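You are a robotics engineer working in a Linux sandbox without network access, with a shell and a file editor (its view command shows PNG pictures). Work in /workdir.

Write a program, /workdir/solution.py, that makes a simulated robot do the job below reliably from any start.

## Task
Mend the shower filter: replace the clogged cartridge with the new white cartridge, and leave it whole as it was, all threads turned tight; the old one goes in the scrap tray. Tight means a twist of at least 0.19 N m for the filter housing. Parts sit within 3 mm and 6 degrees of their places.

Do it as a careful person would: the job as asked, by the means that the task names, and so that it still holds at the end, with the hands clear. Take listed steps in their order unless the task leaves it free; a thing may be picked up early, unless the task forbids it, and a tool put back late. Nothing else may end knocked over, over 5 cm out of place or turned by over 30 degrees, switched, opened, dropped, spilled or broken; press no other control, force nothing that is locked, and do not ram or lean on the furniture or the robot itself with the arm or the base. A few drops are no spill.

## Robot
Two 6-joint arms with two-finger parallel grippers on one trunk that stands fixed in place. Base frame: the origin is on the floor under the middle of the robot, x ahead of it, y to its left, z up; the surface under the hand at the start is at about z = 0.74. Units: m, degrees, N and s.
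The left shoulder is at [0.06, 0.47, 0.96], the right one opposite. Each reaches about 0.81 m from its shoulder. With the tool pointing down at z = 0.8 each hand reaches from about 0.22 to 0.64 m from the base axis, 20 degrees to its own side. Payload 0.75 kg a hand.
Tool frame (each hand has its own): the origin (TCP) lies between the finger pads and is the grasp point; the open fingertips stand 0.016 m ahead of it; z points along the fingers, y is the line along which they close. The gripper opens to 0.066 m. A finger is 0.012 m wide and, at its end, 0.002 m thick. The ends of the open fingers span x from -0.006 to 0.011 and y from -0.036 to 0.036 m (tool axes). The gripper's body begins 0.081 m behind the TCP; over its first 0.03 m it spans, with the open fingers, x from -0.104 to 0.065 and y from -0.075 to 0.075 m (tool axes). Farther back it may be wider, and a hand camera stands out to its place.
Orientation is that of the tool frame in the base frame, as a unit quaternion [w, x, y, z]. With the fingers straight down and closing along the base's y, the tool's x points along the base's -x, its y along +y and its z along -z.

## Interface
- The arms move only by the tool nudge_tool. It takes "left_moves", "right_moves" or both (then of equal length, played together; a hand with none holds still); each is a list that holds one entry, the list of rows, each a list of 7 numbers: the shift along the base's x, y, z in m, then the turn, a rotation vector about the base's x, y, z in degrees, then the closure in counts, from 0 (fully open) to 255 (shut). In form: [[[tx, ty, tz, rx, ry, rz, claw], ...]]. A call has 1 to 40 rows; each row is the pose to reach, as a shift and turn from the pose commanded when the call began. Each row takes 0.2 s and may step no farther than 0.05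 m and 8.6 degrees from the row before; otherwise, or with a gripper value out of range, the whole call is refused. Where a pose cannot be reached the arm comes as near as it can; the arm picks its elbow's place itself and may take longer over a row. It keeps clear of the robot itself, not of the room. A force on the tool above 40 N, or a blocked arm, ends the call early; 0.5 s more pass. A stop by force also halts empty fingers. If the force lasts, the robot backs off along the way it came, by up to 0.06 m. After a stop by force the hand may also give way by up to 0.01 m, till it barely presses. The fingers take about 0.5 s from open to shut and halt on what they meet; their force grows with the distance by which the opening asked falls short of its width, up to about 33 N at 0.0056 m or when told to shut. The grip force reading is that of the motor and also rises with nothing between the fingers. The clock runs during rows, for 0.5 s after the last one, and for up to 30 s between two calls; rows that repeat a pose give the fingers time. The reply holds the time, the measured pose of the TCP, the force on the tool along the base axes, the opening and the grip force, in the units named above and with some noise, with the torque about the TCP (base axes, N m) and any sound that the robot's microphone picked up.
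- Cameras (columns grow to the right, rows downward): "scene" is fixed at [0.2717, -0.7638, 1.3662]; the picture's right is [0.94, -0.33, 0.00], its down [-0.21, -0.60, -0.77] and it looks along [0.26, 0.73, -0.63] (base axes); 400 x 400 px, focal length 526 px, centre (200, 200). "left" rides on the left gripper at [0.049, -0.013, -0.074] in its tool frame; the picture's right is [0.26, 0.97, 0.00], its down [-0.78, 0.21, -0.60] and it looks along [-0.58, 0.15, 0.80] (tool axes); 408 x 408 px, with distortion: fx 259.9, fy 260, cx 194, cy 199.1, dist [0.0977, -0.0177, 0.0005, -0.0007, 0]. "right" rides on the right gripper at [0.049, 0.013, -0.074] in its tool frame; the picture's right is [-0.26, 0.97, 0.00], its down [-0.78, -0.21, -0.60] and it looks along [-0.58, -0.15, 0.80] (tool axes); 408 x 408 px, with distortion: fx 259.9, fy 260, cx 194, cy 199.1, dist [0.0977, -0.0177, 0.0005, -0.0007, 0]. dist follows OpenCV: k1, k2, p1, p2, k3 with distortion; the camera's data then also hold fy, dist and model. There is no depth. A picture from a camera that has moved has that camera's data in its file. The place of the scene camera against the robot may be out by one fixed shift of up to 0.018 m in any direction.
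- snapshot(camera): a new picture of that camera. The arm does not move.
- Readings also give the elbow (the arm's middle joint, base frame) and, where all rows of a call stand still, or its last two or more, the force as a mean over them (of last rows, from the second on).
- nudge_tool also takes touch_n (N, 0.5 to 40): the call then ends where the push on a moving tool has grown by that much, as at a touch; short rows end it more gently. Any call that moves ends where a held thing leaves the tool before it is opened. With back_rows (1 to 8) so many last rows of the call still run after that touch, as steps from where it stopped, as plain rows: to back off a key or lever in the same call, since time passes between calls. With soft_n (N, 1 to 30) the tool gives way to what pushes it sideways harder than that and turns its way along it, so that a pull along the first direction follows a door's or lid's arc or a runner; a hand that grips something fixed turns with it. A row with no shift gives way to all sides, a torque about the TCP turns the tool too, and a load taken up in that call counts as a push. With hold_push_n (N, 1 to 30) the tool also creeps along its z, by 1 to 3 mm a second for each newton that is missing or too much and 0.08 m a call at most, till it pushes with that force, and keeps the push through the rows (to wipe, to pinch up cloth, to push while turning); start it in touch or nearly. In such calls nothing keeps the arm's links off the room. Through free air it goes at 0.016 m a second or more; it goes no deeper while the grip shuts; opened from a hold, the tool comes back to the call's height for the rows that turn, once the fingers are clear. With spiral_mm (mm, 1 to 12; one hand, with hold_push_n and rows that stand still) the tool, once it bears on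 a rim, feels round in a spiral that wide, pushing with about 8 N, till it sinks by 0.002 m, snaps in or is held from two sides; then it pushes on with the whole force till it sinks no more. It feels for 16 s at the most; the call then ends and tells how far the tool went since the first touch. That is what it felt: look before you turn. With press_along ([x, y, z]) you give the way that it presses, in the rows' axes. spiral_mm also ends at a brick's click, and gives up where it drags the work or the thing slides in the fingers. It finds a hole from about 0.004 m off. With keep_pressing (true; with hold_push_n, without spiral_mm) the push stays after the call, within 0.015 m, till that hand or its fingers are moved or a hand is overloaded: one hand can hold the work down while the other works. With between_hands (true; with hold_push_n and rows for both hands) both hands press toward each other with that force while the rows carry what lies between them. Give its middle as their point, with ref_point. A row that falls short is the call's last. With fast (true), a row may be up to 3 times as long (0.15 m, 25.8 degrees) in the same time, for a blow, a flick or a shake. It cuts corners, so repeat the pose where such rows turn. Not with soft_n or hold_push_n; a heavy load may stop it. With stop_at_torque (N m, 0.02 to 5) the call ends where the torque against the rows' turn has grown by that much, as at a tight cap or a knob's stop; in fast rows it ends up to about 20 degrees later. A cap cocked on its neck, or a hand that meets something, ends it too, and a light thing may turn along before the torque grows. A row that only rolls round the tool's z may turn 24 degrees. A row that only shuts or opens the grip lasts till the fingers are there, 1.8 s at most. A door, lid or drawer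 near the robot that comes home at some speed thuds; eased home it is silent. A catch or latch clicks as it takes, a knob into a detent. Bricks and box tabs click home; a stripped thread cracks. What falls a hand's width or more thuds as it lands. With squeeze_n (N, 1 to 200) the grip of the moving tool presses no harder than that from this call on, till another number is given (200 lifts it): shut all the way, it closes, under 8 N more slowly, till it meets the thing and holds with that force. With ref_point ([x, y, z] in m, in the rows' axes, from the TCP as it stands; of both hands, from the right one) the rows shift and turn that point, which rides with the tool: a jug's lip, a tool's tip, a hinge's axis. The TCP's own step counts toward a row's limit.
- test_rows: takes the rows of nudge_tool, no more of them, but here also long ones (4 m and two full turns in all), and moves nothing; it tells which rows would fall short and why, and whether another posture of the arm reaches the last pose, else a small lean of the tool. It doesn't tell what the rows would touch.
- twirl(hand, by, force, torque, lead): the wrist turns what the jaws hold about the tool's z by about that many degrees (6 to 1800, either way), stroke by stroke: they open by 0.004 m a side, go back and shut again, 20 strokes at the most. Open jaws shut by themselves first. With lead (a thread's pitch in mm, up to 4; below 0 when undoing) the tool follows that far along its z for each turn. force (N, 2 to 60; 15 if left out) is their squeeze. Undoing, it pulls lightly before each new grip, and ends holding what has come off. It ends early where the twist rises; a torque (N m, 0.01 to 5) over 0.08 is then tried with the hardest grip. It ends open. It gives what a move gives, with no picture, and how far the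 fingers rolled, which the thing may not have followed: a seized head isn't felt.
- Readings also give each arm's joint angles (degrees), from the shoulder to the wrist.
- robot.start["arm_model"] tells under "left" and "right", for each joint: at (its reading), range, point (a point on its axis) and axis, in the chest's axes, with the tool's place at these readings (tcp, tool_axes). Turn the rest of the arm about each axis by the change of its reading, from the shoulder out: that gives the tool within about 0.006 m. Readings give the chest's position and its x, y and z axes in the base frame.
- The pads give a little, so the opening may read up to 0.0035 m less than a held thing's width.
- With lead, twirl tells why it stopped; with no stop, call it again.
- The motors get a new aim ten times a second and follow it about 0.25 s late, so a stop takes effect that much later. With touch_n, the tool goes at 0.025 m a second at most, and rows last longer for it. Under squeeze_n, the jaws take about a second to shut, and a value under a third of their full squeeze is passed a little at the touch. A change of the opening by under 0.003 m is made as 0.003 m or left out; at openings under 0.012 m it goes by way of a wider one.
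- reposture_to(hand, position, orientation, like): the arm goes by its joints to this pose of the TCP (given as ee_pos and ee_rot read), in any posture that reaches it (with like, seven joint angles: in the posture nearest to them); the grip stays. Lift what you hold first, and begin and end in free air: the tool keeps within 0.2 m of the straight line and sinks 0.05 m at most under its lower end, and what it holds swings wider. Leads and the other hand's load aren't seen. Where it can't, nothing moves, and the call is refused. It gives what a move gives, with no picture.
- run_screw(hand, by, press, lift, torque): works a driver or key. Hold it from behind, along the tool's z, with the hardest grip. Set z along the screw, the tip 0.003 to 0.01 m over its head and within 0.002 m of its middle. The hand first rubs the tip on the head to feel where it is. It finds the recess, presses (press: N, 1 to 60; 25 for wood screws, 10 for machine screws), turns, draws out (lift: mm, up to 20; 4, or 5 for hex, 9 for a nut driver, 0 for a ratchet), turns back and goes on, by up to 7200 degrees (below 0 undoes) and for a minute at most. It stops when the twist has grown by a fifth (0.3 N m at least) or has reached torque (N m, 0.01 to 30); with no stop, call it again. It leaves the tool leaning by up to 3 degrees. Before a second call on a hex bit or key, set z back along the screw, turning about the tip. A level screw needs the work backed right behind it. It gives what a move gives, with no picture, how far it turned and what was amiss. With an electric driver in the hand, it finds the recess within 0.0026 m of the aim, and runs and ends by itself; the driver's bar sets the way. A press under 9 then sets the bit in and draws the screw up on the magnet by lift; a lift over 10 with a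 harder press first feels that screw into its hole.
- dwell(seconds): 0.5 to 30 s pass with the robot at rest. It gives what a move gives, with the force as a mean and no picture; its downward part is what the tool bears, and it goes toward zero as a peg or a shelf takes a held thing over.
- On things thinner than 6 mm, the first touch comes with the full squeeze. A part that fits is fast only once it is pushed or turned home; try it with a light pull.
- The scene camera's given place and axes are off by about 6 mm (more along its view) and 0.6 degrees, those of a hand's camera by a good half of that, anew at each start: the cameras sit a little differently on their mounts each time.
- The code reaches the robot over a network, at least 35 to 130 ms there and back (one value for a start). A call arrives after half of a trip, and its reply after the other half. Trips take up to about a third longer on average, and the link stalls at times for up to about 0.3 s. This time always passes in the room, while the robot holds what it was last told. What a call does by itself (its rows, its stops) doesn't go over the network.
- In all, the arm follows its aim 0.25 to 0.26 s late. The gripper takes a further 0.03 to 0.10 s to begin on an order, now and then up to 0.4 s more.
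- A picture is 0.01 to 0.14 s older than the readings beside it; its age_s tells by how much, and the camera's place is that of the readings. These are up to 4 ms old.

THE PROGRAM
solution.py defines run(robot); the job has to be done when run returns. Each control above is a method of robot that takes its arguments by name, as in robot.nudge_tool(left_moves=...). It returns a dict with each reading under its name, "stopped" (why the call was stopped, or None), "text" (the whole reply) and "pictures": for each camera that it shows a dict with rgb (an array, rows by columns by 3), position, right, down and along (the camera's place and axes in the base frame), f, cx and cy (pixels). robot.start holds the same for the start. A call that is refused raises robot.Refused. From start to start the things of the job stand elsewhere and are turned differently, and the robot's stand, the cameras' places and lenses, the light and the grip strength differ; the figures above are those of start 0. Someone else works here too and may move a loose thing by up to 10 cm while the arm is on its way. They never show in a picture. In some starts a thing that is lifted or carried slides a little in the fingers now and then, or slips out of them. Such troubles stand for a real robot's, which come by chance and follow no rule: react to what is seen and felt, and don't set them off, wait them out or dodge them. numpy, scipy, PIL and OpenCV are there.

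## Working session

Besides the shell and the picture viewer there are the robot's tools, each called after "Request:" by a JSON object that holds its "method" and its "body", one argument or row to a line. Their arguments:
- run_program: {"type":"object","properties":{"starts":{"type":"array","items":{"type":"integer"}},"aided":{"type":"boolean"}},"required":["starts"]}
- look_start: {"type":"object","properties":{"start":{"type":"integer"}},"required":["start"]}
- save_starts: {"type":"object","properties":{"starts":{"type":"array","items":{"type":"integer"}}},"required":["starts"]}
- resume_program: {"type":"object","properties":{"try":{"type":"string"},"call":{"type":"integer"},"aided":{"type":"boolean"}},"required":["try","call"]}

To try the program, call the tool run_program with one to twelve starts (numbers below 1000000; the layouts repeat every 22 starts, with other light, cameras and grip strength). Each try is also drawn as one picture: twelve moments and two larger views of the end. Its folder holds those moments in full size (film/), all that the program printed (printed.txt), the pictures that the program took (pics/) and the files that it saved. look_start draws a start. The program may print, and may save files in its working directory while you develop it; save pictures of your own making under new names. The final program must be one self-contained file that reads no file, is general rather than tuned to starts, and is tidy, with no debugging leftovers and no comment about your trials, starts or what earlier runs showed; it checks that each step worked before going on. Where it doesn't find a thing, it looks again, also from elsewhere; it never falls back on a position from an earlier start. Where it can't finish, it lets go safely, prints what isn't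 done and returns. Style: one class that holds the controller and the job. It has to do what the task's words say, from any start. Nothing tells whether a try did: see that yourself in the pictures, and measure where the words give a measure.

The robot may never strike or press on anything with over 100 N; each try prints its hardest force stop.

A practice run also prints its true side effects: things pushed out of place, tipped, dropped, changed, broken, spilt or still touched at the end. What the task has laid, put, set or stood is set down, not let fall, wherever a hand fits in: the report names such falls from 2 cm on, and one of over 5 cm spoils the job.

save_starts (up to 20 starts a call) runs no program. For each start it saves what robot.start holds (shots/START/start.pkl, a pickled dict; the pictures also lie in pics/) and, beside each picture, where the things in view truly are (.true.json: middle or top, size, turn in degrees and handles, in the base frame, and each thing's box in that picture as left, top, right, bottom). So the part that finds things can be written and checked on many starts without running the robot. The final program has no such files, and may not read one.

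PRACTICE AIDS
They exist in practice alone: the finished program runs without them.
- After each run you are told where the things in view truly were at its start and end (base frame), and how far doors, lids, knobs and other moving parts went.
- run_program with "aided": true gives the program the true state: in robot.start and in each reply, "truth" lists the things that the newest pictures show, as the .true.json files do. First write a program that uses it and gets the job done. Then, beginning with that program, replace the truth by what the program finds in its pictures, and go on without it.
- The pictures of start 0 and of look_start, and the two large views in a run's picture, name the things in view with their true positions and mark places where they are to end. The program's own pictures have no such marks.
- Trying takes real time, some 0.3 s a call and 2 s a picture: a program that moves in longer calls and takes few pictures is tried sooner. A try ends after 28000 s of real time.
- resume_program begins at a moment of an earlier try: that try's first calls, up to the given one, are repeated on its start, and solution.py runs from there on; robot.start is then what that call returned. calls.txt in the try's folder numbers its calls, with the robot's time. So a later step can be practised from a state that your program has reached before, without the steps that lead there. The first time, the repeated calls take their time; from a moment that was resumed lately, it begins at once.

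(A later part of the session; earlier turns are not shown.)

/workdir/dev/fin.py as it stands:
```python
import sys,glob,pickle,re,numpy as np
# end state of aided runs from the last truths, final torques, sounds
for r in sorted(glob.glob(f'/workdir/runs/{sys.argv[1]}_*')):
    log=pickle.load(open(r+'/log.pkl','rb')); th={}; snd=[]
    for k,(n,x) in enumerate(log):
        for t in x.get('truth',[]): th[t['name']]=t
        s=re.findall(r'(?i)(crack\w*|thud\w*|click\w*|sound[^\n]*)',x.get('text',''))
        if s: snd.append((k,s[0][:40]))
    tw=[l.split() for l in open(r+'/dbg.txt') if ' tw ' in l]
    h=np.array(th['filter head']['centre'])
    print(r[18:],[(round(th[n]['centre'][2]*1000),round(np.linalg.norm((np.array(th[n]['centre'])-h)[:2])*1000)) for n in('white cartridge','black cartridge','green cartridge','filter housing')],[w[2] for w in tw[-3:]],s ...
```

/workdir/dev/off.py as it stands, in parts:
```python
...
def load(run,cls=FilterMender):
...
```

Request:
{"method": "run_program", "body": {
  "starts": [122,124,131,134,135,137,142,143,144,146,147,151],
  "aided": true
}}

```text
start 122: the program ran to its end; ended at 1130 s after 858 calls; force stops 0; side effects: none; picture: runs/042_start122/film.png
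truly, at the start (base frame, m): filter head middle [0.487, -0.096, 0.801], turned -134.0 degrees; white cartridge middle [0.467, -0.346, 0.752], turned -102.0 degrees; black cartridge middle [0.487, -0.096, 0.819], turned -134.0 degrees; green cartridge middle [0.487, -0.096, 0.844], turned -134.0 degrees; filter housing middle [0.487, -0.096, 0.821], turned -134.0 degrees; clogged cartridge middle [0.487, -0.096, 0.794], turned -134.0 degrees; scrap top [0.467, 0.209, 0.744], turned -81.0 degrees; scrap tray middle [0.467, 0.209, 0.751], turned -81.0 degrees
truly, at the end (base frame, m): filter head middle [0.486, -0.099, 0.801], turned -136.0 degrees; white cartridge middle [0.486, -0.099, 0.794], turned -163.0 degrees; black cartridge middle [0.486, -0.099, 0.819], turned 137.0 degrees; green cartridge middle [0.486, -0.099, 0.844], turned 127.0 degrees; filter housing middle [0.486, -0.099, 0.821], turned 175.0 degrees; clogged cartridge middle [0.47, 0.208, 0.756], turned 157.0 degrees; scrap top [0.467, 0.209, 0.744], turned -81.0 degrees; scrap tray middle [0.467, 0.209, 0.751], turned -81.0 degrees
818 The housing is tight at 0.49 N m.
858 The filter is mended.
calls 858 t 1130.0

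start 124: the program ran to its end; ended at 1095 s after 849 calls; force stops 0; side effects: none; picture: runs/042_start124/film.png
truly, at the start (base frame, m): filter head middle [0.481, -0.097, 0.801], turned -55.0 degrees; white cartridge middle [0.478, -0.368, 0.752], turned -109.0 degrees; black cartridge middle [0.48, -0.097, 0.819], turned -55.0 degrees; green cartridge middle [0.48, -0.097, 0.844], turned -55.0 degrees; filter housing middle [0.481, -0.097, 0.821], turned -55.0 degrees; clogged cartridge middle [0.48, -0.097, 0.794], turned -55.0 degrees; scrap top [0.41, 0.099, 0.744], turned -109.0 degrees; scrap tray middle [0.41, 0.099, 0.751], turned -109.0 degrees; leaflet middle [0.719, -0.175, 0.873], turned -102.0 degrees
truly, at the end (base frame, m): filter head middle [0.482, -0.096, 0.801], turned -55.0 degrees; white cartridge middle [0.482, -0.096, 0.794], turned -159.0 degrees; black cartridge middle [0.482, -0.096, 0.819], turned -129.0 degrees; green cartridge middle [0.482, -0.096, 0.844], turned -30.0 degrees; filter housing middle [0.482, -0.096, 0.821], turned -118.0 degrees; clogged cartridge middle [0.409, 0.1, 0.756], turned -43.0 degrees; scrap top [0.41, 0.099, 0.744], turned -109.0 degrees; scrap tray middle [0.41, 0.099, 0.751], turned -109.0 degrees
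805 The housing is tight at 0.44 N m.
849 The filter is mended.
calls 849 t 1094.9

start 131: the program ran to its end; ended at 1161 s after 891 calls; force stops 1, the hardest at 40 N; side effects: none; picture: runs/042_start131/film.png
truly, at the start (base frame, m): filter head middle [0.521, -0.131, 0.801], turned -117.0 degrees; white cartridge middle [0.458, -0.361, 0.752], turned -76.0 degrees; black cartridge middle [0.521, -0.131, 0.819], turned -117.0 degrees; green cartridge middle [0.521, -0.131, 0.844], turned -117.0 degrees; filter housing middle [0.521, -0.131, 0.821], turned -117.0 degrees; clogged cartridge middle [0.521, -0.131, 0.794], turned -117.0 degrees; scrap top [0.478, 0.089, 0.744], turned -125.0 degrees; scrap tray middle [0.478, 0.089, 0.751], turned -125.0 degrees; leaflet middle [0.707, -0.142, 0.873], turned -89.0 degrees
truly, at the end (base frame, m): filter head middle [0.521, -0.13, 0.801], turned -111.0 degrees; white cartridge middle [0.521, -0.13, 0.794], turned -118.0 degrees; black cartridge middle [0.521, -0.13, 0.819], turned 36.0 degrees; green cartridge middle [0.522, -0.129, 0.844], turned 52.0 degrees; filter housing middle [0.521, -0.13, 0.821], turned 177.0 degrees; clogged cartridge middle [0.481, 0.084, 0.756], turned -95.0 degrees; scrap top [0.478, 0.088, 0.744], turned -125.0 degrees; scrap tray middle [0.478, 0.088, 0.751], turned -125.0 degrees
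86 Setback: stopped in row 2 (right hand): the force on the tool passed its limit at 40 N (the readings are from after the stop); the commanded pose is now the measured one
87 Setback: stopped in row 2 (right hand): the held thing left the tool; the commanded pose is now the measured one
359 Setback: stopped in row 6 (right hand): the held thing left the tool; the commanded pose is now the measured one
849 The housing is tight at 0.52 N m.
891 The filter is mended.
calls 891 t 1160.8

start 134: the program ran to its end; ended at 1256 s after 924 calls; force stops 0; side effects: none; picture: runs/042_start134/film.png
truly, at the start (base frame, m): filter head middle [0.537, -0.212, 0.801], turned -81.0 degrees; white cartridge middle [0.409, -0.337, 0.752], turned -105.0 degrees; black cartridge middle [0.537, -0.212, 0.819], turned -81.0 degrees; green cartridge middle [0.537, -0.212, 0.844], turned -81.0 degrees; filter housing middle [0.537, -0.212, 0.821], turned -81.0 degrees; clogged cartridge middle [0.537, -0.212, 0.794], turned -81.0 degrees; scrap top [0.44, 0.152, 0.744], turned -92.0 degrees; scrap tray middle [0.44, 0.152, 0.751], turned -92.0 degrees; leaflet middle [0.738, -0.106, 0.873], turned -86.0 degrees
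truly, at the end (base frame, m): filter head middle [0.526, -0.219, 0.801], turned -82.0 degrees; white cartridge middle [0.525, -0.219, 0.794], turned -118.0 degrees; black cartridge middle [0.525, -0.219, 0.819], turned 113.0 degrees; filter housing middle [0.526, -0.219, 0.821], turned -59.0 degrees; clogged cartridge middle [0.438, 0.152, 0.756], turned -71.0 degrees; scrap top [0.44, 0.152, 0.744], turned -92.0 degrees; scrap tray middle [0.44, 0.152, 0.751], turned -92.0 degrees
470 Setback: the black part was not where it had been
666 Setback: the housing part stopped 0.081 m from its seat
916 The housing is tight at 0.57 N m.
924 The filter is mended.
calls 924 t 1256.1

start 135: the program ran to its end; ended at 1368 s after 1006 calls; force stops 0; side effects: none; picture: runs/042_start135/film.png
truly, at the start (base frame, m): filter head middle [0.479, -0.065, 0.801], turned -144.0 degrees; white cartridge middle [0.429, -0.27, 0.752], turned -90.0 degrees; black cartridge middle [0.479, -0.065, 0.819], turned -144.0 degrees; green cartridge middle [0.479, -0.065, 0.844], turned -144.0 degrees; filter housing middle [0.479, -0.065, 0.821], turned -144.0 degrees; clogged cartridge middle [0.479, -0.065, 0.794], turned -144.0 degrees; scrap top [0.442, 0.216, 0.744], turned -109.0 degrees; scrap tray middle [0.442, 0.216, 0.751], turned -109.0 degrees; leaflet middle [0.708, -0.109, 0.873], turned -83.0 degrees
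truly, at the end (base frame, m): filter head middle [0.481, -0.066, 0.801], turned -146.0 degrees; clogged cartridge middle [0.442, 0.217, 0.756], turned -100.0 degrees; scrap top [0.443, 0.216, 0.744], turned -109.0 degrees; scrap tray middle [0.443, 0.216, 0.751], turned -109.0 degrees
522 Setback: stopped in row 8 (right hand): the held thing left the tool; the commanded pose is now the measured one
966 The housing is tight at 0.55 N m.
1006 The filter is mended.
calls 1006 t 1367.6

start 137: the program ran to its end; ended at 1109 s after 822 calls; force stops 0; side effects: none; picture: runs/042_start137/film.png
truly, at the start (base frame, m): filter head middle [0.505, -0.288, 0.801], turned -87.0 degrees; white cartridge middle [0.369, -0.389, 0.752], turned -106.0 degrees; black cartridge middle [0.505, -0.288, 0.819], turned -87.0 degrees; green cartridge middle [0.505, -0.288, 0.844], turned -87.0 degrees; filter housing middle [0.505, -0.288, 0.821], turned -87.0 degrees; clogged cartridge middle [0.505, -0.288, 0.794], turned -87.0 degrees; scrap top [0.379, 0.098, 0.744], turned -99.0 degrees; scrap tray middle [0.379, 0.098, 0.751], turned -99.0 degrees; leaflet middle [0.671, -0.147, 0.873], turned -88.0 degrees
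truly, at the end (base frame, m): filter head middle [0.498, -0.29, 0.801], turned -86.0 degrees; white cartridge middle [0.499, -0.291, 0.794], turned -116.0 degrees; black cartridge middle [0.499, -0.29, 0.819], turned -73.0 degrees; green cartridge middle [0.498, -0.29, 0.844], turned 29.0 degrees; filter housing middle [0.498, -0.29, 0.821], turned -66.0 degrees; clogged cartridge middle [0.386, 0.092, 0.756], turned 108.0 degrees; scrap top [0.379, 0.098, 0.744], turned -99.0 degrees; scrap tray middle [0.379, 0.098, 0.751], turned -99.0 degrees
523 Setback: the green part was not where it had been
814 The housing is tight at 0.47 N m.
822 The filter is mended.
calls 822 t 1108.7

start 142: the program ran to its end; ended at 1118 s after 871 calls; force stops 0; side effects: none; picture: runs/042_start142/film.png
truly, at the start (base frame, m): filter head middle [0.542, -0.157, 0.801], turned -150.0 degrees; white cartridge middle [0.454, -0.357, 0.752], turned -78.0 degrees; black cartridge middle [0.542, -0.157, 0.819], turned -150.0 degrees; green cartridge middle [0.542, -0.157, 0.844], turned -150.0 degrees; filter housing middle [0.542, -0.157, 0.821], turned -150.0 degrees; clogged cartridge middle [0.542, -0.157, 0.794], turned -150.0 degrees; scrap top [0.374, 0.09, 0.744], turned -97.0 degrees; scrap tray middle [0.374, 0.09, 0.751], turned -97.0 degrees
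truly, at the end (base frame, m): filter head middle [0.542, -0.158, 0.801], turned -152.0 degrees; white cartridge middle [0.541, -0.158, 0.794], turned 36.0 degrees; black cartridge middle [0.543, -0.157, 0.819], turned -91.0 degrees; green cartridge middle [0.543, -0.157, 0.844], turned -42.0 degrees; filter housing middle [0.542, -0.158, 0.821], turned -53.0 degrees; clogged cartridge middle [0.376, 0.085, 0.756], turned -150.0 degrees; scrap top [0.374, 0.09, 0.744], turned -97.0 degrees; scrap tray middle [0.374, 0.09, 0.751], turned -97.0 degrees
830 The housing is tight at 0.46 N m.
871 The filter is mended.
calls 871 t 1118.2

start 143: the program ran to its end; ended at 1357 s after 994 calls; force stops 0; side effects: none; picture: runs/042_start143/film.png
truly, at the start (base frame, m): filter head middle [0.521, -0.104, 0.801], turned -52.0 degrees; white cartridge middle [0.484, -0.285, 0.752], turned -100.0 degrees; black cartridge middle [0.521, -0.104, 0.819], turned -52.0 degrees; green cartridge middle [0.521, -0.104, 0.844], turned -52.0 degrees; filter housing middle [0.521, -0.104, 0.821], turned -52.0 degrees; clogged cartridge middle [0.521, -0.104, 0.794], turned -52.0 degrees; scrap top [0.536, 0.272, 0.744], turned -124.0 degrees; scrap tray middle [0.536, 0.272, 0.751], turned -124.0 degrees
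truly, at the end (base frame, m): filter head middle [0.523, -0.105, 0.801], turned -54.0 degrees; white cartridge middle [0.522, -0.104, 0.794], turned -59.0 degrees; black cartridge middle [0.522, -0.105, 0.819], turned -110.0 degrees; green cartridge middle [0.523, -0.104, 0.844], turned -38.0 degrees; filter housing middle [0.523, -0.105, 0.821], turned 103.0 degrees; clogged cartridge middle [0.534, 0.272, 0.756], turned -91.0 degrees; scrap top [0.536, 0.272, 0.744], turned -124.0 degrees; scrap tray middle [0.536, 0.272, 0.751], turned -124.0 degrees
260 Setback: stopped in row 17 (right hand): the held thing left the tool; the commanded pose is now the measured one
548 Setback: the white part was not where it had been
954 The housing is tight at 0.62 N m.
994 The filter is mended.
calls 994 t 1357.2

start 144: the program ran to its end; ended at 1204 s after 877 calls; force stops 0; side effects: none; picture: runs/042_start144/film.png
truly, at the start (base frame, m): filter head middle [0.487, -0.096, 0.801], turned -134.0 degrees; white cartridge middle [0.467, -0.346, 0.752], turned -102.0 degrees; black cartridge middle [0.487, -0.096, 0.819], turned -134.0 degrees; green cartridge middle [0.487, -0.096, 0.844], turned -134.0 degrees; filter housing middle [0.487, -0.096, 0.821], turned -134.0 degrees; clogged cartridge middle [0.487, -0.096, 0.794], turned -134.0 degrees; scrap top [0.467, 0.209, 0.744], turned -81.0 degrees; scrap tray middle [0.467, 0.209, 0.751], turned -81.0 degrees
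truly, at the end (base frame, m): filter head middle [0.489, -0.096, 0.801], turned -134.0 degrees; white cartridge middle [0.49, -0.096, 0.794], turned -164.0 degrees; black cartridge middle [0.49, -0.096, 0.819], turned 166.0 degrees; green cartridge middle [0.49, -0.096, 0.844], turned 129.0 degrees; filter housing middle [0.489, -0.096, 0.821], turned 172.0 degrees; clogged cartridge middle [0.469, 0.208, 0.756], turned 168.0 degrees; scrap top [0.467, 0.209, 0.744], turned -81.0 degrees; scrap tray middle [0.467, 0.209, 0.751], turned -81.0 degrees
835 The housing is tight at 0.47 N m.
877 The filter is mended.
calls 877 t 1204.3

start 146: the program ran to its end; ended at 1179 s after 918 calls; force stops 0; side effects: none; picture: runs/042_start146/film.png
truly, at the start (base frame, m): filter head middle [0.481, -0.097, 0.801], turned -55.0 degrees; white cartridge middle [0.478, -0.368, 0.752], turned -109.0 degrees; black cartridge middle [0.48, -0.097, 0.819], turned -55.0 degrees; green cartridge middle [0.48, -0.097, 0.844], turned -55.0 degrees; filter housing middle [0.481, -0.097, 0.821], turned -55.0 degrees; clogged cartridge middle [0.48, -0.097, 0.794], turned -55.0 degrees; scrap top [0.41, 0.099, 0.744], turned -109.0 degrees; scrap tray middle [0.41, 0.099, 0.751], turned -109.0 degrees
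truly, at the end (base frame, m): filter head middle [0.48, -0.097, 0.801], turned -54.0 degrees; white cartridge middle [0.48, -0.097, 0.794], turned -121.0 degrees; black cartridge middle [0.48, -0.098, 0.819], turned -40.0 degrees; green cartridge middle [0.48, -0.097, 0.844], turned -26.0 degrees; filter housing middle [0.48, -0.097, 0.821], turned 141.0 degrees; clogged cartridge middle [0.414, 0.096, 0.756], turned -41.0 degrees; scrap top [0.41, 0.099, 0.744], turned -109.0 degrees; scrap tray middle [0.41, 0.099, 0.751], turned -109.0 degrees
247 Setback: stopped in row 16 (right hand): the held thing left the tool; the commanded pose is now the measured one
878 The housing is tight at 0.53 N m.
918 The filter is mended.
calls 918 t 1178.8

start 147: the program ran to its end; ended at 1324 s after 973 calls; force stops 0; side effects: none; picture: runs/042_start147/film.png
truly, at the start (base frame, m): filter head middle [0.542, -0.193, 0.801], turned -59.0 degrees; white cartridge middle [0.494, -0.317, 0.752], turned -82.0 degrees; black cartridge middle [0.542, -0.193, 0.819], turned -59.0 degrees; green cartridge middle [0.542, -0.193, 0.844], turned -59.0 degrees; filter housing middle [0.542, -0.193, 0.821], turned -59.0 degrees; clogged cartridge middle [0.542, -0.193, 0.794], turned -59.0 degrees; scrap top [0.405, 0.109, 0.744], turned -62.0 degrees; scrap tray middle [0.405, 0.109, 0.751], turned -62.0 degrees
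truly, at the end (base frame, m): filter head middle [0.542, -0.194, 0.801], turned -61.0 degrees; white cartridge middle [0.542, -0.194, 0.794], turned -37.0 degrees; black cartridge middle [0.542, -0.194, 0.819], turned -157.0 degrees; green cartridge middle [0.542, -0.194, 0.844], turned -50.0 degrees; filter housing middle [0.542, -0.194, 0.821], turned -157.0 degrees; clogged cartridge middle [0.407, 0.106, 0.756], turned -51.0 degrees; scrap top [0.405, 0.109, 0.744], turned -62.0 degrees; scrap tray middle [0.405, 0.109, 0.751], turned -62.0 degrees
630 Setback: stopped in row 7 (right hand): the held thing left the tool; the commanded pose is now the measured one
929 The housing is tight at 0.47 N m.
973 The filter is mended.
calls 973 t 1323.7

start 151: the program ran to its end; ended at 1147 s after 884 calls; force stops 0; side effects: none; picture: runs/042_start151/film.png
truly, at the start (base frame, m): filter head middle [0.554, -0.176, 0.801], turned -89.0 degrees; white cartridge middle [0.504, -0.337, 0.752], turned -96.0 degrees; black cartridge middle [0.554, -0.176, 0.819], turned -89.0 degrees; green cartridge middle [0.554, -0.176, 0.844], turned -89.0 degrees; filter housing middle [0.554, -0.176, 0.821], turned -89.0 degrees; clogged cartridge middle [0.554, -0.176, 0.794], turned -89.0 degrees; scrap top [0.535, 0.216, 0.744], turned -102.0 degrees; scrap tray middle [0.535, 0.216, 0.751], turned -102.0 degrees
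truly, at the end (base frame, m): filter head middle [0.557, -0.175, 0.801], turned -89.0 degrees; white cartridge middle [0.557, -0.176, 0.794], turned -73.0 degrees; black cartridge middle [0.557, -0.175, 0.819], turned 148.0 degrees; filter housing middle [0.557, -0.175, 0.821], turned -39.0 degrees; clogged cartridge middle [0.54, 0.212, 0.756], turned -65.0 degrees; scrap top [0.535, 0.215, 0.744], turned -102.0 degrees; scrap tray middle [0.535, 0.215, 0.751], turned -102.0 degrees
840 The housing is tight at 0.43 N m.
884 The filter is mended.
calls 884 t 1146.9
```

```bash
cd /workdir/dev; python fin.py 042; awk '$1>=62 && $1<=112' ../runs/042_start131/dbg.txt | cut -c1-200; python - <<'E'
import pickle,numpy as np
L=pickle.load(open('/workdir/runs/042_start131/log.pkl','rb'))
for i in range(76,93):
    n,r=L[i]; t={x['name']:x for x in r.get('truth',[])}
    h=t.get('filter head'); print(i,n,r['t'],r['right_ee_pos'],r['right_contact_force'],r['right_grip_width'],h and (h['centre'],h['tilt']), r['_kw'].get('right_moves') and np.round(r['_kw']['right_moves'][0][-1][:3],4))
E
```

```text
start122 [(794, 0), (819, 0), (844, 0), (821, 0)] ['0.39', '0.35', '0.49'] []
start124 [(794, 0), (819, 0), (844, 0), (821, 0)] ['0.41', '0.40', '0.44'] []
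start131 [(794, 0), (819, 0), (844, 1), (821, 0)] ['0.40', '0.39', '0.52'] [(359, 'thud')]
start134 [(794, 1), (819, 1), (844, 0), (821, 0)] ['0.41', '0.42', '0.57'] []
start135 [(794, 0), (819, 0), (844, 1), (821, 0)] ['0.39', '0.41', '0.55'] []
start137 [(794, 1), (819, 1), (844, 0), (821, 0)] ['0.27', '0.43', '0.47'] []
start142 [(794, 1), (819, 1), (844, 1), (821, 0)] ['0.41', '0.39', '0.46'] []
start143 [(794, 1), (819, 1), (844, 1), (821, 0)] ['0.46', '0.38', '0.62'] [(260, 'thud')]
start144 [(794, 1), (819, 1), (844, 1), (821, 0)] ['0.35', '0.41', '0.47'] []
start146 [(794, 0), (819, 1), (844, 0), (821, 0)] ['0.43', '0.45', '0.53'] []
start147 [(794, 0), (819, 0), (844, 0), (821, 0)] ['0.33', '0.43', '0.47'] []
start151 [(794, 1), (819, 0), (844, 1), (821, 0)] ['0.43', '0.40', '0.43'] []
63       spot housing 1 [ 517.1 -118.5  871.1] [0.97 0.89] err [-3.9 12.5 -1.9]
67       spot housing 1 [ 517.2 -118.6  870.5] [0.87 0.82] err [-3.8 12.4 -2.5]
67     close_on right housing [ 517.2 -118.6  842.5]
69      lower right 0.843 0.027
71       = False tcp [ 517.1 -118.5  840.7] err [-0.1  0.1 -1.8] F [0.7, 0.6, 2.0] w 0.0659 0.1 
74      = None tcp [ 517.2 -118.9  840.3] err [-0.  0.  0.] F [-6.6, -5.0, -3.0] w 0.0577 27.8 filter housing [ 521 -131  821] y-117 t0
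74     = None tcp [ 517.2 -118.9  840.3] err [-0.  0.  0.] F [-6.6, -5.0, -3.0] w 0.0577 27.8 filter housing [ 521 -131  821] y-117 t0
76    offset_in_hand right
78       spot housing 1 [ 515.4 -118.5  895.1] [0.62 0.6 ] err [-4.6 11.5 -1.9]
78     = [-1.1 -0.5 30.5] tcp [ 516.5 -118.   864.6] err [-0.7  0.9 -0.7] F [4.0, 2.8, -7.8] w 0.0577 28.1 filter housing [ 520 -130  846] y-117 t0
79    touch_down right [ 470.  -150.   869.5]
85     lower right 0.811
86    >> nudge_tool ['stopped in row 2 (right hand): the force on the tool passed its limit at 40 N (the readings are from after the stop); the commanded pose is now the measured one']
86      !! lower InterruptedError stopped in row 2 (right hand): the force on the tool passed its limit at 40 N (the readings are from after the stop); the commanded pose is now the measured one
86     !! touch_down InterruptedError stopped in row 2 (right hand): the force on the tool passed its limit at 40 N (the readings are from after the stop); the commanded pose is now the measured one
86    !! shift_filter InterruptedError stopped in row 2 (right hand): the force on the tool passed its limit at 40 N (the readings are from after the stop); the commanded pose is now the measured one
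86   !! draw_near InterruptedError stopped in row 2 (right hand): the force on the tool passed its limit at 40 N (the readings are from after the stop); the commanded pose is now the measured one
86  !! open_filter InterruptedError stopped in row 2 (right hand): the force on the tool passed its limit at 40 N (the readings are from after the stop); the commanded pose is now the measured one
86 PRINT Setback: stopped in row 2 (right hand): the force on the tool passed its limit at 40 N (the readings are from after the stop); the commanded pose is now the measured one
86 recover
86  release right
87    >> nudge_tool ['stopped in row 2 (right hand): the held thing left the tool; the commanded pose is now the measured one']
87   !! release InterruptedError stopped in row 2 (right hand): the held thing left the tool; the commanded pose is now the measured one
87  !! recover InterruptedError stopped in row 2 (right hand): the held thing left the tool; the commanded pose is now the measured one
87 PRINT Setback: stopped in row 2 (right hand): the held thing left the tool; the commanded pose is now the measured one
87 recover
87  release right
91  search right housing [ 459.9 -165.6  834.2]
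104     spot housing 4 [ 480.9 -140.2  871.6] [0.96 0.63] err [-4.1 11.8 -1.4]
104 CHECKPOINT 104
104 open_filter
104  draw_near
104  gauge housing -1
76 nudge_tool 93.0 [0.522, -0.1292, 0.8665] [10.6, 7.3, -5.6] 0.0577 ([0.52, -0.13, 0.826], 0) [0.0001 0.0001 0.0054]
77 nudge_tool 93.8 [0.522, -0.1292, 0.8665] [4.0, 2.8, -7.8] 0.0577 ([0.52, -0.13, 0.826], 0) [0.0001 0.0001 0.0014]Traceback (most recent call last):
  File "<stdin>", line 5, in <module>
KeyError: 't'
```

```bash
cd /workdir/dev; awk '$1>=590 && $1<=735' ../runs/042_start134/dbg.txt | cut -c1-190 | head -70; echo; grep -h -A1 -E '^[0-9]+ +offset_in_hand right' ../runs/042_*/dbg.txt | grep 'spot housing' | awk -F'[][]' '{split($4,a," "); printf "%s ", a[1]}'
```

```text
593       spot housing 1 [ 358.2 -170.2  843.2] [0.98 0.72] err [ 0.2 -4.2  1.2]
597       spot housing 1 [ 358.  -170.6  844.1] [0.93 0.72] err [-0.  -4.6  2.1]
597     close_on right housing [ 358.  -170.6  816.1]
598      lower right 0.816 0.027
600       = False tcp [ 356.9 -170.9  815.8] err [-1.1 -0.3 -0.3] F [1.0, 1.3, 2.3] w 0.0661 0.0 
605      = None tcp [ 358.5 -170.9  816.1] err [0. 0. 0.] F [-0.5, 0.0, 0.8] w 0.0574 32.8 filter housing [ 359 -165  791] y162 t0
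605     = None tcp [ 358.5 -170.9  816.1] err [0. 0. 0.] F [-0.5, 0.0, 0.8] w 0.0574 32.8 filter housing [ 359 -165  791] y162 t0
605    lift right
606     = None tcp [ 357.8 -171.8  843.1] err [-0.8 -1.  -2.9] F [1.2, 0.7, -5.1] w 0.0571 32.6 filter housing [ 358 -167  817] y160 t2
606   sight_head [ 532.  -219.9  967.6]
610      marks brass 1 ([ 530.5 -221.4  752.7] 98) 0.39 [ 532.  -219.9  862.6] head [ 533 -214  801] y-79 t0
610   slide_on housing
610    offset_in_hand right
612       spot housing 1 [ 534.8 -221.4  992.4] [0.82 0.82] err [ 1.8 -5.4 -2.6]
612     = [ 2.2  0.5 24.6] tcp [ 532.6 -221.9  967.8] err [ 0.6 -1.9  0.2] F [-5.3, -2.3, -3.2] w 0.0571 32.3 filter housing [ 533 -216  943] y125 t1
617    lower right 0.833
619     = True tcp [ 530.8 -220.   932.4] err [0.9 0.4 1.4] F [6.3, 2.9, 10.6] w 0.0571 32.5 filter housing [ 532 -214  908] y125 t1
619    offset_in_hand right
621       spot housing 1 [ 530.7 -219.5  958.2] [0.76 0.75] err [-1.3 -5.5 -0.8]
621     = [-0.   0.5 25.8] tcp [ 530.7 -220.   932.4] err [0.8 0.4 1.4] F [2.4, 0.9, 3.3] w 0.0571 32.3 filter housing [ 532 -214  908] y125 t1
626    lower right 0.832
628     = True tcp [ 536.3 -219.8  931.7] err [2.3 0.6 3.3] F [9.6, 4.7, 9.6] w 0.0571 32.6 filter housing [ 537 -214  907] y125 t2
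628    offset_in_hand right
630       spot housing 1 [ 538.3 -220.   956.6] [0.75 0.71] err [ 2.3 -6.  -3.4]
630     = [ 2.3  0.5 24.6] tcp [ 536.  -220.5  932.1] err [ 2.  -0.1  3.7] F [5.2, 3.4, 0.1] w 0.0571 32.0 filter housing [ 536 -214  907] y125 t2
633    lower right 0.833
635     = True tcp [ 529.7 -218.6  933.5] err [1.6 0.7 5.4] F [4.8, 1.9, 11.5] w 0.0571 32.6 filter housing [ 530 -213  909] y125 t2
635    offset_in_hand right
637       spot housing 1 [ 531.8 -217.9  958.2] [0.81 0.78] err [ 1.8 -4.9 -2.8]
637     = [ 2.1  0.7 24.6] tcp [ 529.7 -218.7  933.6] err [1.5 0.6 5.5] F [0.7, 0.1, 4.7] w 0.0571 32.9 filter housing [ 530 -213  909] y125 t2
642    lower right 0.833
644     = True tcp [ 531.8 -222.6  933.6] err [ 1.3 -0.   4. ] F [3.0, -0.2, 9.9] w 0.0571 32.7 filter housing [ 532 -217  909] y125 t2
644    offset_in_hand right
646       spot housing 1 [ 534.1 -222.   958.1] [0.77 0.76] err [ 2.1 -5.  -2.9]
646     = [ 2.1  0.7 24.4] tcp [ 531.9 -222.7  933.7] err [ 1.4 -0.1  4.1] F [3.3, 1.6, 5.3] w 0.0571 32.4 filter housing [ 532 -217  909] y125 t2
649    lower right 0.833
651     = True tcp [ 532.5 -218.4  933. ] err [2.  0.3 3.3] F [6.7, 2.9, 13.8] w 0.0571 32.7 filter housing [ 533 -212  908] y125 t1
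651    offset_in_hand right
653       spot housing 1 [ 533.5 -218.1  958.1] [0.81 0.79] err [ 0.5 -6.1 -1.9]
653     = [ 1.3  0.3 25. ] tcp [ 532.2 -218.4  933.1] err [1.7 0.3 3.4] F [7.0, 4.0, 8.0] w 0.0571 32.7 filter housing [ 533 -212  908] y125 t1
662    lower right 0.833
664     = True tcp [ 530.1 -221.2  933. ] err [1.  0.2 3.9] F [5.2, 1.9, 13.0] w 0.0571 32.4 filter housing [ 531 -215  909] y125 t1
664    offset_in_hand right
666       spot housing 1 [ 531.6 -221.2  958.3] [0.82 0.85] err [ 0.6 -6.2 -1.7]
666     = [ 1.6  0.1 25.2] tcp [ 530.  -221.3  933.1] err [0.8 0.1 4. ] F [2.8, 0.9, 6.3] w 0.0571 32.6 filter housing [ 531 -215  909] y125 t1
666    !! slide_on InterruptedError the housing part stopped 0.081 m from its seat
666   !! thread_on InterruptedError the housing part stopped 0.081 m from its seat
666  !! refit InterruptedError the housing part stopped 0.081 m from its seat
666 PRINT Setback: the housing part stopped 0.081 m from its seat
666 recover
666  set_down right [ 500.  -400.   840.7]
669   touch_down right [ 500.  -400.   840.7]
669    lower right 0.783
673     = True tcp [ 499.5 -401.2  816.4] err [-0.5 -1.2 -1.3] F [0.8, 1.0, 10.2] w 0.0571 32.8 filter housing [ 502 -395  792] y124 t1
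673    release right
679      spot housing 1 [ 498.9 -401.6  841.3] [1.   0.75] err [-2.1 -5.6 -0.7]
679 CHECKPOINT 679
679 refit
679 CHECKPOINT 679
679  thread_on housing
679   gauge green 1
689      spot green 1 [ 533.5 -219.   857. ] [1.11 0.9 ] err [-0.5 -6.   0. ]
689      spot green 1 [ 533.1 -219.5  857.1] [1.06 0.9 ] err [-0.9 -6.5  0.1]
689      spot green 1 [ 533.5 -219.5  857.5] [1.   0.85] err [-0.5 -6.5  0.5]
689   pick_up right housing
689    take right housing 8.842 0
693       spot housing 1 [ 498.8 -401.7  841.6] [1.04 0.79] err [-2.2 -5.7 -0.4]
697       spot housing 1 [ 499.3 -401.6  841.1] [0.98 0.74] err [-1.7 -5.6 -0.9]
697     close_on right housing [ 499.3 -401.6  813.1]
700      lower right 0.813 0.027

0.69 0.74 0.68 0.64 0.71 0.71 0.62 0.6 0.65 0.82 0.76 0.75 0.81 0.77 0.81 0.82 0.75 0.65 0.54 0.71 0.62 0.56 0.6 0.75 0.72 0.76 0.69 0.7 0.56 0.62 0.65 0.68 0.65 0.75 0.68 0.73 0.75 0.7 0.7 0.65 
```

```bash
cd /workdir/dev; python - <<'E'
import pickle,numpy as np
L=pickle.load(open('/workdir/runs/042_start131/log.pkl','rb'))
for i in range(76,93):
    n,r=L[i]
    if 't' not in r: continue
    t={x['name']:x for x in r.get('truth',[])}
    h=t.get('filter head'); print(i,r['t'],r['right_ee_pos'],r['right_joint angles'],r['right_contact_force'],r['right_grip_width'],h and (h['centre'],h['tilt']), len(r['_kw']['right_moves'][0]),np.round(r['_kw']['right_moves'][0][-1][:6],4))
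print()
L=pickle.load(open('/workdir/runs/042_start134/log.pkl','rb'))
for i in [*range(612,620),*range(621,629),*range(700,735)]:
    n,r=L[i]
    if 't' not in r: continue
    t={x['name']:x for x in r.get('truth',[])}
    g=lambda k:t.get(k) and (t[k]['centre'],t[k]['tilt'])
    print(i,r['right_ee_pos'],r['right_contact_force'],g('filter head'),g('green cartridge'),g('filter housing'))
E
awk '$1>=575 && $1<=590' ../runs/042_start134/dbg.txt | cut -c1-190
```

```text
76 93.0 [0.522, -0.1292, 0.8665] [37.5, 43.8, 0.0, 60.0, -3.5, 67.0, -3.1] [10.6, 7.3, -5.6] 0.0577 ([0.52, -0.13, 0.826], 0) 3 [ 1.000e-04  1.000e-04  5.400e-03  3.144e-01 -4.246e-01  5.280e-02]
77 93.8 [0.522, -0.1292, 0.8665] [37.5, 43.8, 0.0, 60.1, -3.5, 67.0, -3.1] [4.0, 2.8, -7.8] 0.0577 ([0.52, -0.13, 0.826], 0) 1 [ 1.00e-04  1.00e-04  1.40e-03  8.37e-02 -1.09e-01  2.00e-04]
79 96.7 [0.4762, -0.1563, 0.8809] [38.4, 30.5, 0.0, 81.3, -4.2, 57.1, -2.2] [8.9, 7.5, -0.5] 0.0573 ([0.481, -0.152, 0.802], 1) 7 [-0.0485 -0.0296  0.0016  0.3578 -0.344   0.6147]
80 97.9 [0.4763, -0.1575, 0.8811] [38.1, 30.5, 0.0, 81.3, -3.7, 57.2, -2.6] [0.0, 0.9, 0.2] 0.0573 ([0.481, -0.153, 0.802], 1) 3 [ 0.0015 -0.0006 -0.0046 -0.2147  0.4552 -0.0797]
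81 99.0 [0.4778, -0.1551, 0.8803] [38.2, 31.0, 0.0, 80.7, -3.7, 57.2, -2.9] [-3.0, -1.5, 6.8] 0.0573 ([0.481, -0.152, 0.802], 0) 3 [-0.0017 -0.0022 -0.0146 -1.097   1.4028 -0.0872]
82 100.2 [0.478, -0.1548, 0.8803] [38.3, 31.2, 0.0, 80.4, -4.0, 57.5, -2.6] [-5.1, -3.1, 15.1] 0.0573 ([0.481, -0.152, 0.801], 0) 3 [-6.0000e-04 -3.1000e-03 -1.0300e-02 -1.0031e+00  8.7390e-01 -4.4390e-01]
83 101.4 [0.4782, -0.155, 0.8784] [38.3, 31.1, 0.0, 80.8, -4.0, 57.0, -2.6] [-1.0, 1.1, 23.7] 0.0573 ([0.481, -0.152, 0.801], 0) 3 [-0.0037 -0.0061 -0.0132 -1.1098  1.452  -0.3235]
84 102.6 [0.4766, -0.1568, 0.8716] [38.2, 31.8, 0.0, 81.0, -3.8, 56.9, -2.6] [-1.7, 0.5, 23.2] 0.0573 ([0.481, -0.152, 0.802], 0) 3 [-0.0025 -0.005  -0.0108 -0.9214  1.2042 -0.2818]
85 103.8 [0.4741, -0.1596, 0.8647] [38.2, 32.5, 0.0, 81.0, -4.0, 57.7, -1.8] [-2.0, 1.7, 22.3] 0.0571 ([0.481, -0.153, 0.802], 1) 3 [-0.0021 -0.0032 -0.0043 -0.6754  0.8623 -0.1739]
86 105.1 [0.4667, -0.1655, 0.8406] [38.0, 34.4, 0.0, 82.3, -3.6, 57.2, -2.0] [1.9, 0.3, -1.7] 0.0449 ([0.485, -0.151, 0.804], 0) 2 [-0.0035 -0.0041 -0.0147 -0.7665  1.0038  0.4036]
87 106.6 [0.4649, -0.176, 0.8361] [37.2, 34.4, 0.0, 83.2, -3.5, 58.0, -2.4] [2.3, 1.8, 1.4] 0.0 ([0.493, -0.151, 0.806], 7) 2 [-0.0061 -0.0179 -0.026  -2.8739  3.3459 -1.0232]
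88 107.6 [0.4607, -0.1896, 0.8197] [36.2, 35.8, 0.0, 84.0, -3.5, 58.9, -2.5] [-1.6, -0.5, 4.1] 0.0 ([0.493, -0.154, 0.805], 7) 2 [-0.0067 -0.0178 -0.0254 -2.8256  3.3861 -1.028 ]
89 108.5 [0.4538, -0.2053, 0.8004] [35.1, 35.8, 0.0, 88.4, -3.5, 55.2, -3.3] [1.2, 1.8, 1.9] 0.0 ([0.485, -0.152, 0.801], 0) 2 [-0.0058 -0.0134 -0.0159  0.1542  0.1993  0.2295]
90 109.7 [0.4536, -0.2054, 0.8002] [35.1, 35.8, 0.0, 88.4, -3.5, 55.1, -3.3] [0.2, -0.4, 0.8] 0.0659 ([0.485, -0.152, 0.801], 0) 1 [0. 0. 0. 0. 0. 0.]
91 111.9 [0.4559, -0.2055, 0.8609] [35.2, 30.7, 0.0, 84.5, -3.8, 64.8, -3.2] [1.3, 0.7, -4.7] 0.0659 ([0.485, -0.152, 0.801], 0) 8 [ 0.0061  0.0027  0.076   0.3249 -1.0749 -0.824 ]
92 113.5 [0.4623, -0.1927, 0.9075] [36.1, 27.3, 0.0, 80.8, -4.0, 68.3, -3.1] [1.7, 0.7, -3.1] 0.0659 ([0.485, -0.152, 0.801], 0) 5 [ 0.0039  0.0128  0.0479  2.0786 -3.4942  0.7582]

613 [0.531, -0.2149, 0.9447] [2.0, 0.4, 1.7] ([0.533, -0.214, 0.801], 0) ([0.532, -0.214, 0.844], 0) ([0.533, -0.215, 0.916], 2)
614 [0.5284, -0.2155, 0.9388] [14.0, 7.2, 0.1] ([0.533, -0.214, 0.801], 0) ([0.532, -0.214, 0.844], 0) ([0.53, -0.216, 0.91], 2)
615 [0.5276, -0.2138, 0.9461] [-5.2, -3.6, -3.2] ([0.533, -0.214, 0.801], 0) ([0.532, -0.214, 0.844], 0) ([0.53, -0.214, 0.917], 1)
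616 [0.5285, -0.2138, 0.9478] [-0.8, 0.1, -1.8] ([0.533, -0.214, 0.801], 0) ([0.532, -0.214, 0.844], 0) ([0.531, -0.214, 0.919], 1)
617 [0.5277, -0.2141, 0.9456] [-0.9, -0.3, -2.9] ([0.533, -0.214, 0.801], 0) ([0.532, -0.214, 0.844], 0) ([0.53, -0.214, 0.917], 1)
618 [0.528, -0.2142, 0.9395] [1.0, 0.0, 1.2] ([0.533, -0.214, 0.801], 0) ([0.532, -0.214, 0.844], 0) ([0.53, -0.214, 0.911], 1)
619 [0.5292, -0.2141, 0.9361] [6.3, 2.9, 10.6] ([0.534, -0.214, 0.802], 1) ([0.535, -0.214, 0.845], 3) ([0.532, -0.214, 0.908], 1)
622 [0.5283, -0.2145, 0.9439] [-3.8, -0.9, -4.1] ([0.533, -0.214, 0.801], 0) ([0.533, -0.214, 0.844], 0) ([0.531, -0.214, 0.915], 0)
623 [0.5325, -0.2168, 0.94] [-10.3, -5.6, -2.6] ([0.533, -0.214, 0.801], 0) ([0.533, -0.214, 0.844], 0) ([0.535, -0.217, 0.912], 0)
624 [0.5336, -0.2149, 0.94] [9.8, 4.7, 1.3] ([0.533, -0.214, 0.801], 0) ([0.533, -0.214, 0.844], 0) ([0.536, -0.215, 0.911], 0)
625 [0.5311, -0.2156, 0.9399] [-2.2, -0.8, -1.2] ([0.533, -0.214, 0.801], 0) ([0.533, -0.214, 0.844], 0) ([0.533, -0.215, 0.911], 1)
626 [0.532, -0.2148, 0.94] [-3.8, -1.2, -3.6] ([0.533, -0.214, 0.801], 0) ([0.533, -0.214, 0.844], 0) ([0.535, -0.215, 0.911], 0)
627 [0.5331, -0.214, 0.9368] [4.0, 2.0, 2.8] ([0.533, -0.214, 0.801], 0) ([0.533, -0.214, 0.844], 0) ([0.536, -0.214, 0.908], 0)
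628 [0.5348, -0.2139, 0.9355] [9.6, 4.7, 9.6] ([0.533, -0.214, 0.801], 0) ([0.532, -0.214, 0.845], 1) ([0.537, -0.214, 0.907], 2)
700 [0.501, -0.3957, 0.8702] [6.7, 1.2, 0.4] ([0.533, -0.214, 0.801], 0) ([0.534, -0.213, 0.844], 0) ([0.501, -0.396, 0.791], 0)
701 [0.499, -0.3961, 0.8409] [0.4, 0.1, 2.2] ([0.533, -0.214, 0.801], 0) ([0.534, -0.213, 0.844], 0) ([0.501, -0.396, 0.791], 0)
702 [0.4989, -0.3962, 0.8141] [0.0, 0.3, 1.9] ([0.533, -0.214, 0.801], 0) ([0.534, -0.213, 0.844], 0) ([0.501, -0.396, 0.791], 0)
703 [0.5003, -0.3963, 0.8139] [2.4, 0.0, -1.6] ([0.533, -0.214, 0.801], 0) ([0.534, -0.213, 0.844], 0) ([0.501, -0.396, 0.791], 0)
704 [0.5003, -0.3959, 0.8159] [2.2, -0.1, -0.2] ([0.533, -0.214, 0.801], 0) ([0.534, -0.213, 0.844], 0) ([0.501, -0.396, 0.791], 0)
705 [0.5004, -0.3972, 0.8164] [-0.1, 0.7, -1.4] ([0.533, -0.214, 0.801], 0) ([0.534, -0.213, 0.844], 0) ([0.501, -0.396, 0.791], 0)
706 [0.5022, -0.3961, 0.8177] [0.6, -0.2, -1.1] ([0.533, -0.214, 0.801], 0) ([0.534, -0.213, 0.844], 0) ([0.501, -0.396, 0.791], 0)
707 [0.501, -0.3962, 0.8171] [-3.6, -0.9, -0.5] ([0.533, -0.214, 0.801], 0) ([0.534, -0.213, 0.844], 0) ([0.501, -0.396, 0.791], 0)
708 [0.5012, -0.3963, 0.8172] [-0.8, 0.5, -0.7] ([0.533, -0.214, 0.801], 0) ([0.534, -0.213, 0.844], 0) ([0.501, -0.396, 0.791], 0)
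709 [0.5013, -0.3961, 0.8173] [-3.6, -0.4, -0.6] ([0.533, -0.214, 0.801], 0) ([0.534, -0.213, 0.844], 0) ([0.501, -0.396, 0.791], 0)
710 [0.5015, -0.3961, 0.8174] [-4.9, -0.7, 0.1] ([0.533, -0.214, 0.801], 0) ([0.534, -0.213, 0.844], 0) ([0.501, -0.396, 0.792], 0)
711 [0.5026, -0.3962, 0.8455] [0.8, 0.3, -5.2] ([0.533, -0.214, 0.801], 0) ([0.534, -0.213, 0.844], 0) ([0.502, -0.396, 0.82], 0)
712 [0.5007, -0.3952, 0.9735] [0.9, 0.9, -4.6] ([0.533, -0.214, 0.801], 0) ([0.534, -0.213, 0.844], 0) ([0.501, -0.396, 0.948], 1)
713 [0.5307, -0.2132, 0.9733] [-9.9, -5.5, -5.2] ([0.533, -0.214, 0.801], 0) ([0.534, -0.213, 0.844], 0) ([0.532, -0.213, 0.947], 1)
714 [0.5314, -0.2131, 0.9763] [-11.3, -6.0, -4.3] ([0.533, -0.214, 0.801], 0) ([0.534, -0.213, 0.844], 0) ([0.532, -0.213, 0.95], 0)
716 [0.5315, -0.2131, 0.9763] [-11.4, -5.9, -4.1] ([0.533, -0.214, 0.801], 0) ([0.534, -0.213, 0.844], 0) ([0.532, -0.213, 0.95], 0)
718 [0.5321, -0.2123, 0.9427] [1.6, 0.7, 2.0] ([0.533, -0.214, 0.801], 0) ([0.534, -0.213, 0.844], 0) ([0.533, -0.213, 0.916], 0)
719 [0.5329, -0.2132, 0.9386] [-10.7, -5.6, -2.9] ([0.533, -0.214, 0.801], 0) ([0.534, -0.213, 0.844], 0) ([0.533, -0.214, 0.912], 1)
720 [0.5337, -0.2136, 0.9355] [9.7, 5.2, 0.7] ([0.533, -0.214, 0.801], 0) ([0.534, -0.213, 0.844], 0) ([0.534, -0.214, 0.909], 0)
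721 [0.534, -0.2138, 0.9397] [3.8, 2.1, -1.5] ([0.533, -0.214, 0.801], 0) ([0.534, -0.213, 0.844], 0) ([0.534, -0.214, 0.913], 0)
722 [0.533, -0.2149, 0.9337] [6.5, 3.3, 2.6] ([0.533, -0.214, 0.801], 0) ([0.534, -0.213, 0.844], 0) ([0.533, -0.215, 0.907], 0)
723 [0.5335, -0.2147, 0.9287] [5.1, 2.5, 2.0] ([0.533, -0.214, 0.801], 0) ([0.534, -0.213, 0.844], 0) ([0.534, -0.215, 0.902], 0)
724 [0.5326, -0.2148, 0.9227] [7.2, 3.5, 0.9] ([0.533, -0.214, 0.801], 0) ([0.533, -0.214, 0.844], 0) ([0.533, -0.215, 0.896], 0)
725 [0.5326, -0.2149, 0.9192] [5.0, 3.3, 0.9] ([0.533, -0.214, 0.801], 0) ([0.533, -0.214, 0.844], 0) ([0.533, -0.215, 0.893], 0)
726 [0.5333, -0.215, 0.9186] [1.0, 0.1, 2.0] ([0.533, -0.214, 0.801], 0) ([0.533, -0.214, 0.844], 0) ([0.534, -0.215, 0.892], 0)
727 [0.5336, -0.2144, 0.9106] [1.7, 0.1, 2.3] ([0.533, -0.214, 0.801], 0) ([0.533, -0.214, 0.844], 0) ([0.534, -0.215, 0.884], 0)
728 [0.5344, -0.2143, 0.9056] [-0.1, 0.1, 1.7] ([0.533, -0.214, 0.801], 0) ([0.533, -0.214, 0.844], 0) ([0.535, -0.214, 0.879], 0)
729 [0.5347, -0.2142, 0.8992] [1.0, 0.5, 1.9] ([0.533, -0.214, 0.801], 0) ([0.533, -0.214, 0.844], 0) ([0.535, -0.214, 0.873], 0)
730 [0.533, -0.2146, 0.8921] [0.0, 0.7, 1.3] ([0.533, -0.214, 0.801], 0) ([0.533, -0.214, 0.844], 0) ([0.534, -0.215, 0.866], 1)
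731 [0.5329, -0.2146, 0.8872] [0.3, 0.3, 0.8] ([0.533, -0.214, 0.801], 0) ([0.534, -0.214, 0.844], 0) ([0.533, -0.215, 0.861], 0)
732 [0.5327, -0.2148, 0.8825] [1.9, 0.7, 1.9] ([0.533, -0.214, 0.801], 0) ([0.533, -0.214, 0.844], 0) ([0.533, -0.215, 0.856], 0)
733 [0.533, -0.2147, 0.8773] [0.4, 1.2, 1.5] ([0.533, -0.214, 0.801], 0) ([0.533, -0.214, 0.844], 0) ([0.533, -0.215, 0.851], 0)
734 [0.5326, -0.2149, 0.8708] [2.2, 1.2, 1.6] ([0.533, -0.214, 0.801], 0) ([0.533, -0.214, 0.844], 0) ([0.533, -0.215, 0.845], 0)
580      spot green 1 [ 531.9 -219.8  856.9] [0.99 0.89] err [-0.1 -5.8 -0.1]
580 CHECKPOINT 580
580  thread_on housing
580   gauge green 1
589      spot green 1 [ 532.  -219.8  856.8] [1.08 0.93] err [-0.  -5.8 -0.2]
589      spot green 1 [ 531.8 -220.2  856.9] [0.96 0.88] err [-0.2 -6.2 -0.1]
589      spot green 1 [ 532.4 -219.7  857.3] [1.05 0.89] err [ 0.4 -5.7  0.3]
589   pick_up right housing
589    take right housing 45.112 0
```

```bash
cd /workdir/dev; python - <<'E'
import pickle,numpy as np,glob
F=[];big=[]
for f in sorted(glob.glob('/workdir/runs/03[256]_*/log.pkl')+glob.glob('/workdir/runs/04[12]_*/log.pkl')):
    L=pickle.load(open(f,'rb'))
    for i,(n,r) in enumerate(L):
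        if n!='nudge_tool': continue
        k,rows=next(iter(r['_kw'].items())); rows=rows[0]; h=k[:-6]
        if len(rows)==3 and rows[0]==rows[1]!=rows[2]:
            p=L[i-1][1].get(h+'_contact_force',[0,0,0])[2]; z=r[h+'_contact_force'][2]; F.append((p,z))
            if max(z,p)>7: big.append((f.split('/')[3],i,p,z,r[h+'_ee_pos'][2],r[h+'_grip_width']))
F=np.array(F); print(len(F),np.percentile(F,[0,1,50,99,99.9,100],axis=0).T.round(1))
for b in big[:40]: print(b)
E
```

```text
2 [[-1.8 -1.7  0.8  3.2  3.3  3.3]
 [-0.7 -0.7 -0.2  0.2  0.2  0.2]]
```

```bash
cd /workdir/dev; python - <<'E'
import pickle,numpy as np,glob
F=[];big=[]
for f in sorted(glob.glob('/workdir/runs/03[256]_*/log.pkl')+glob.glob('/workdir/runs/04[12]_*/log.pkl')):
    L=pickle.load(open(f,'rb'))
    for i,(n,r) in enumerate(L):
        if n!='nudge_tool': continue
        k,rows=next(iter(r['_kw'].items())); rows=np.array(rows[0]); h=k[:-6]
        if len(rows)==3 and np.abs(rows[0]-rows[1]).max()<1e-7 and np.abs(rows[1]-rows[2]).max()>1e-4:
            p=L[i-1][1].get(h+'_contact_force',[0,0,0])[2]; z=r[h+'_contact_force'][2]; F.append((p,z))
            if max(z,p)>7: big.append((f.split('/')[3],i,p,z,r[h+'_ee_pos'][2],r[h+'_grip_width']))
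F=np.array(F); print(len(F),np.percentile(F,[0,1,50,99,99.9,100],axis=0).T.round(1))
for b in big[:40]: print(b)
E
```

```text
4202 [[-11.   -9.4  -0.4   3.4   4.2  23.7]
 [ -7.9  -6.1  -0.8   1.4   6.   23.7]]
('042_start131', 82, 6.8, 15.1, 0.8803, 0.0573)
('042_start131', 83, 15.1, 23.7, 0.8784, 0.0573)
('042_start131', 84, 23.7, 23.2, 0.8716, 0.0573)
('042_start131', 85, 23.2, 22.3, 0.8647, 0.0571)
```

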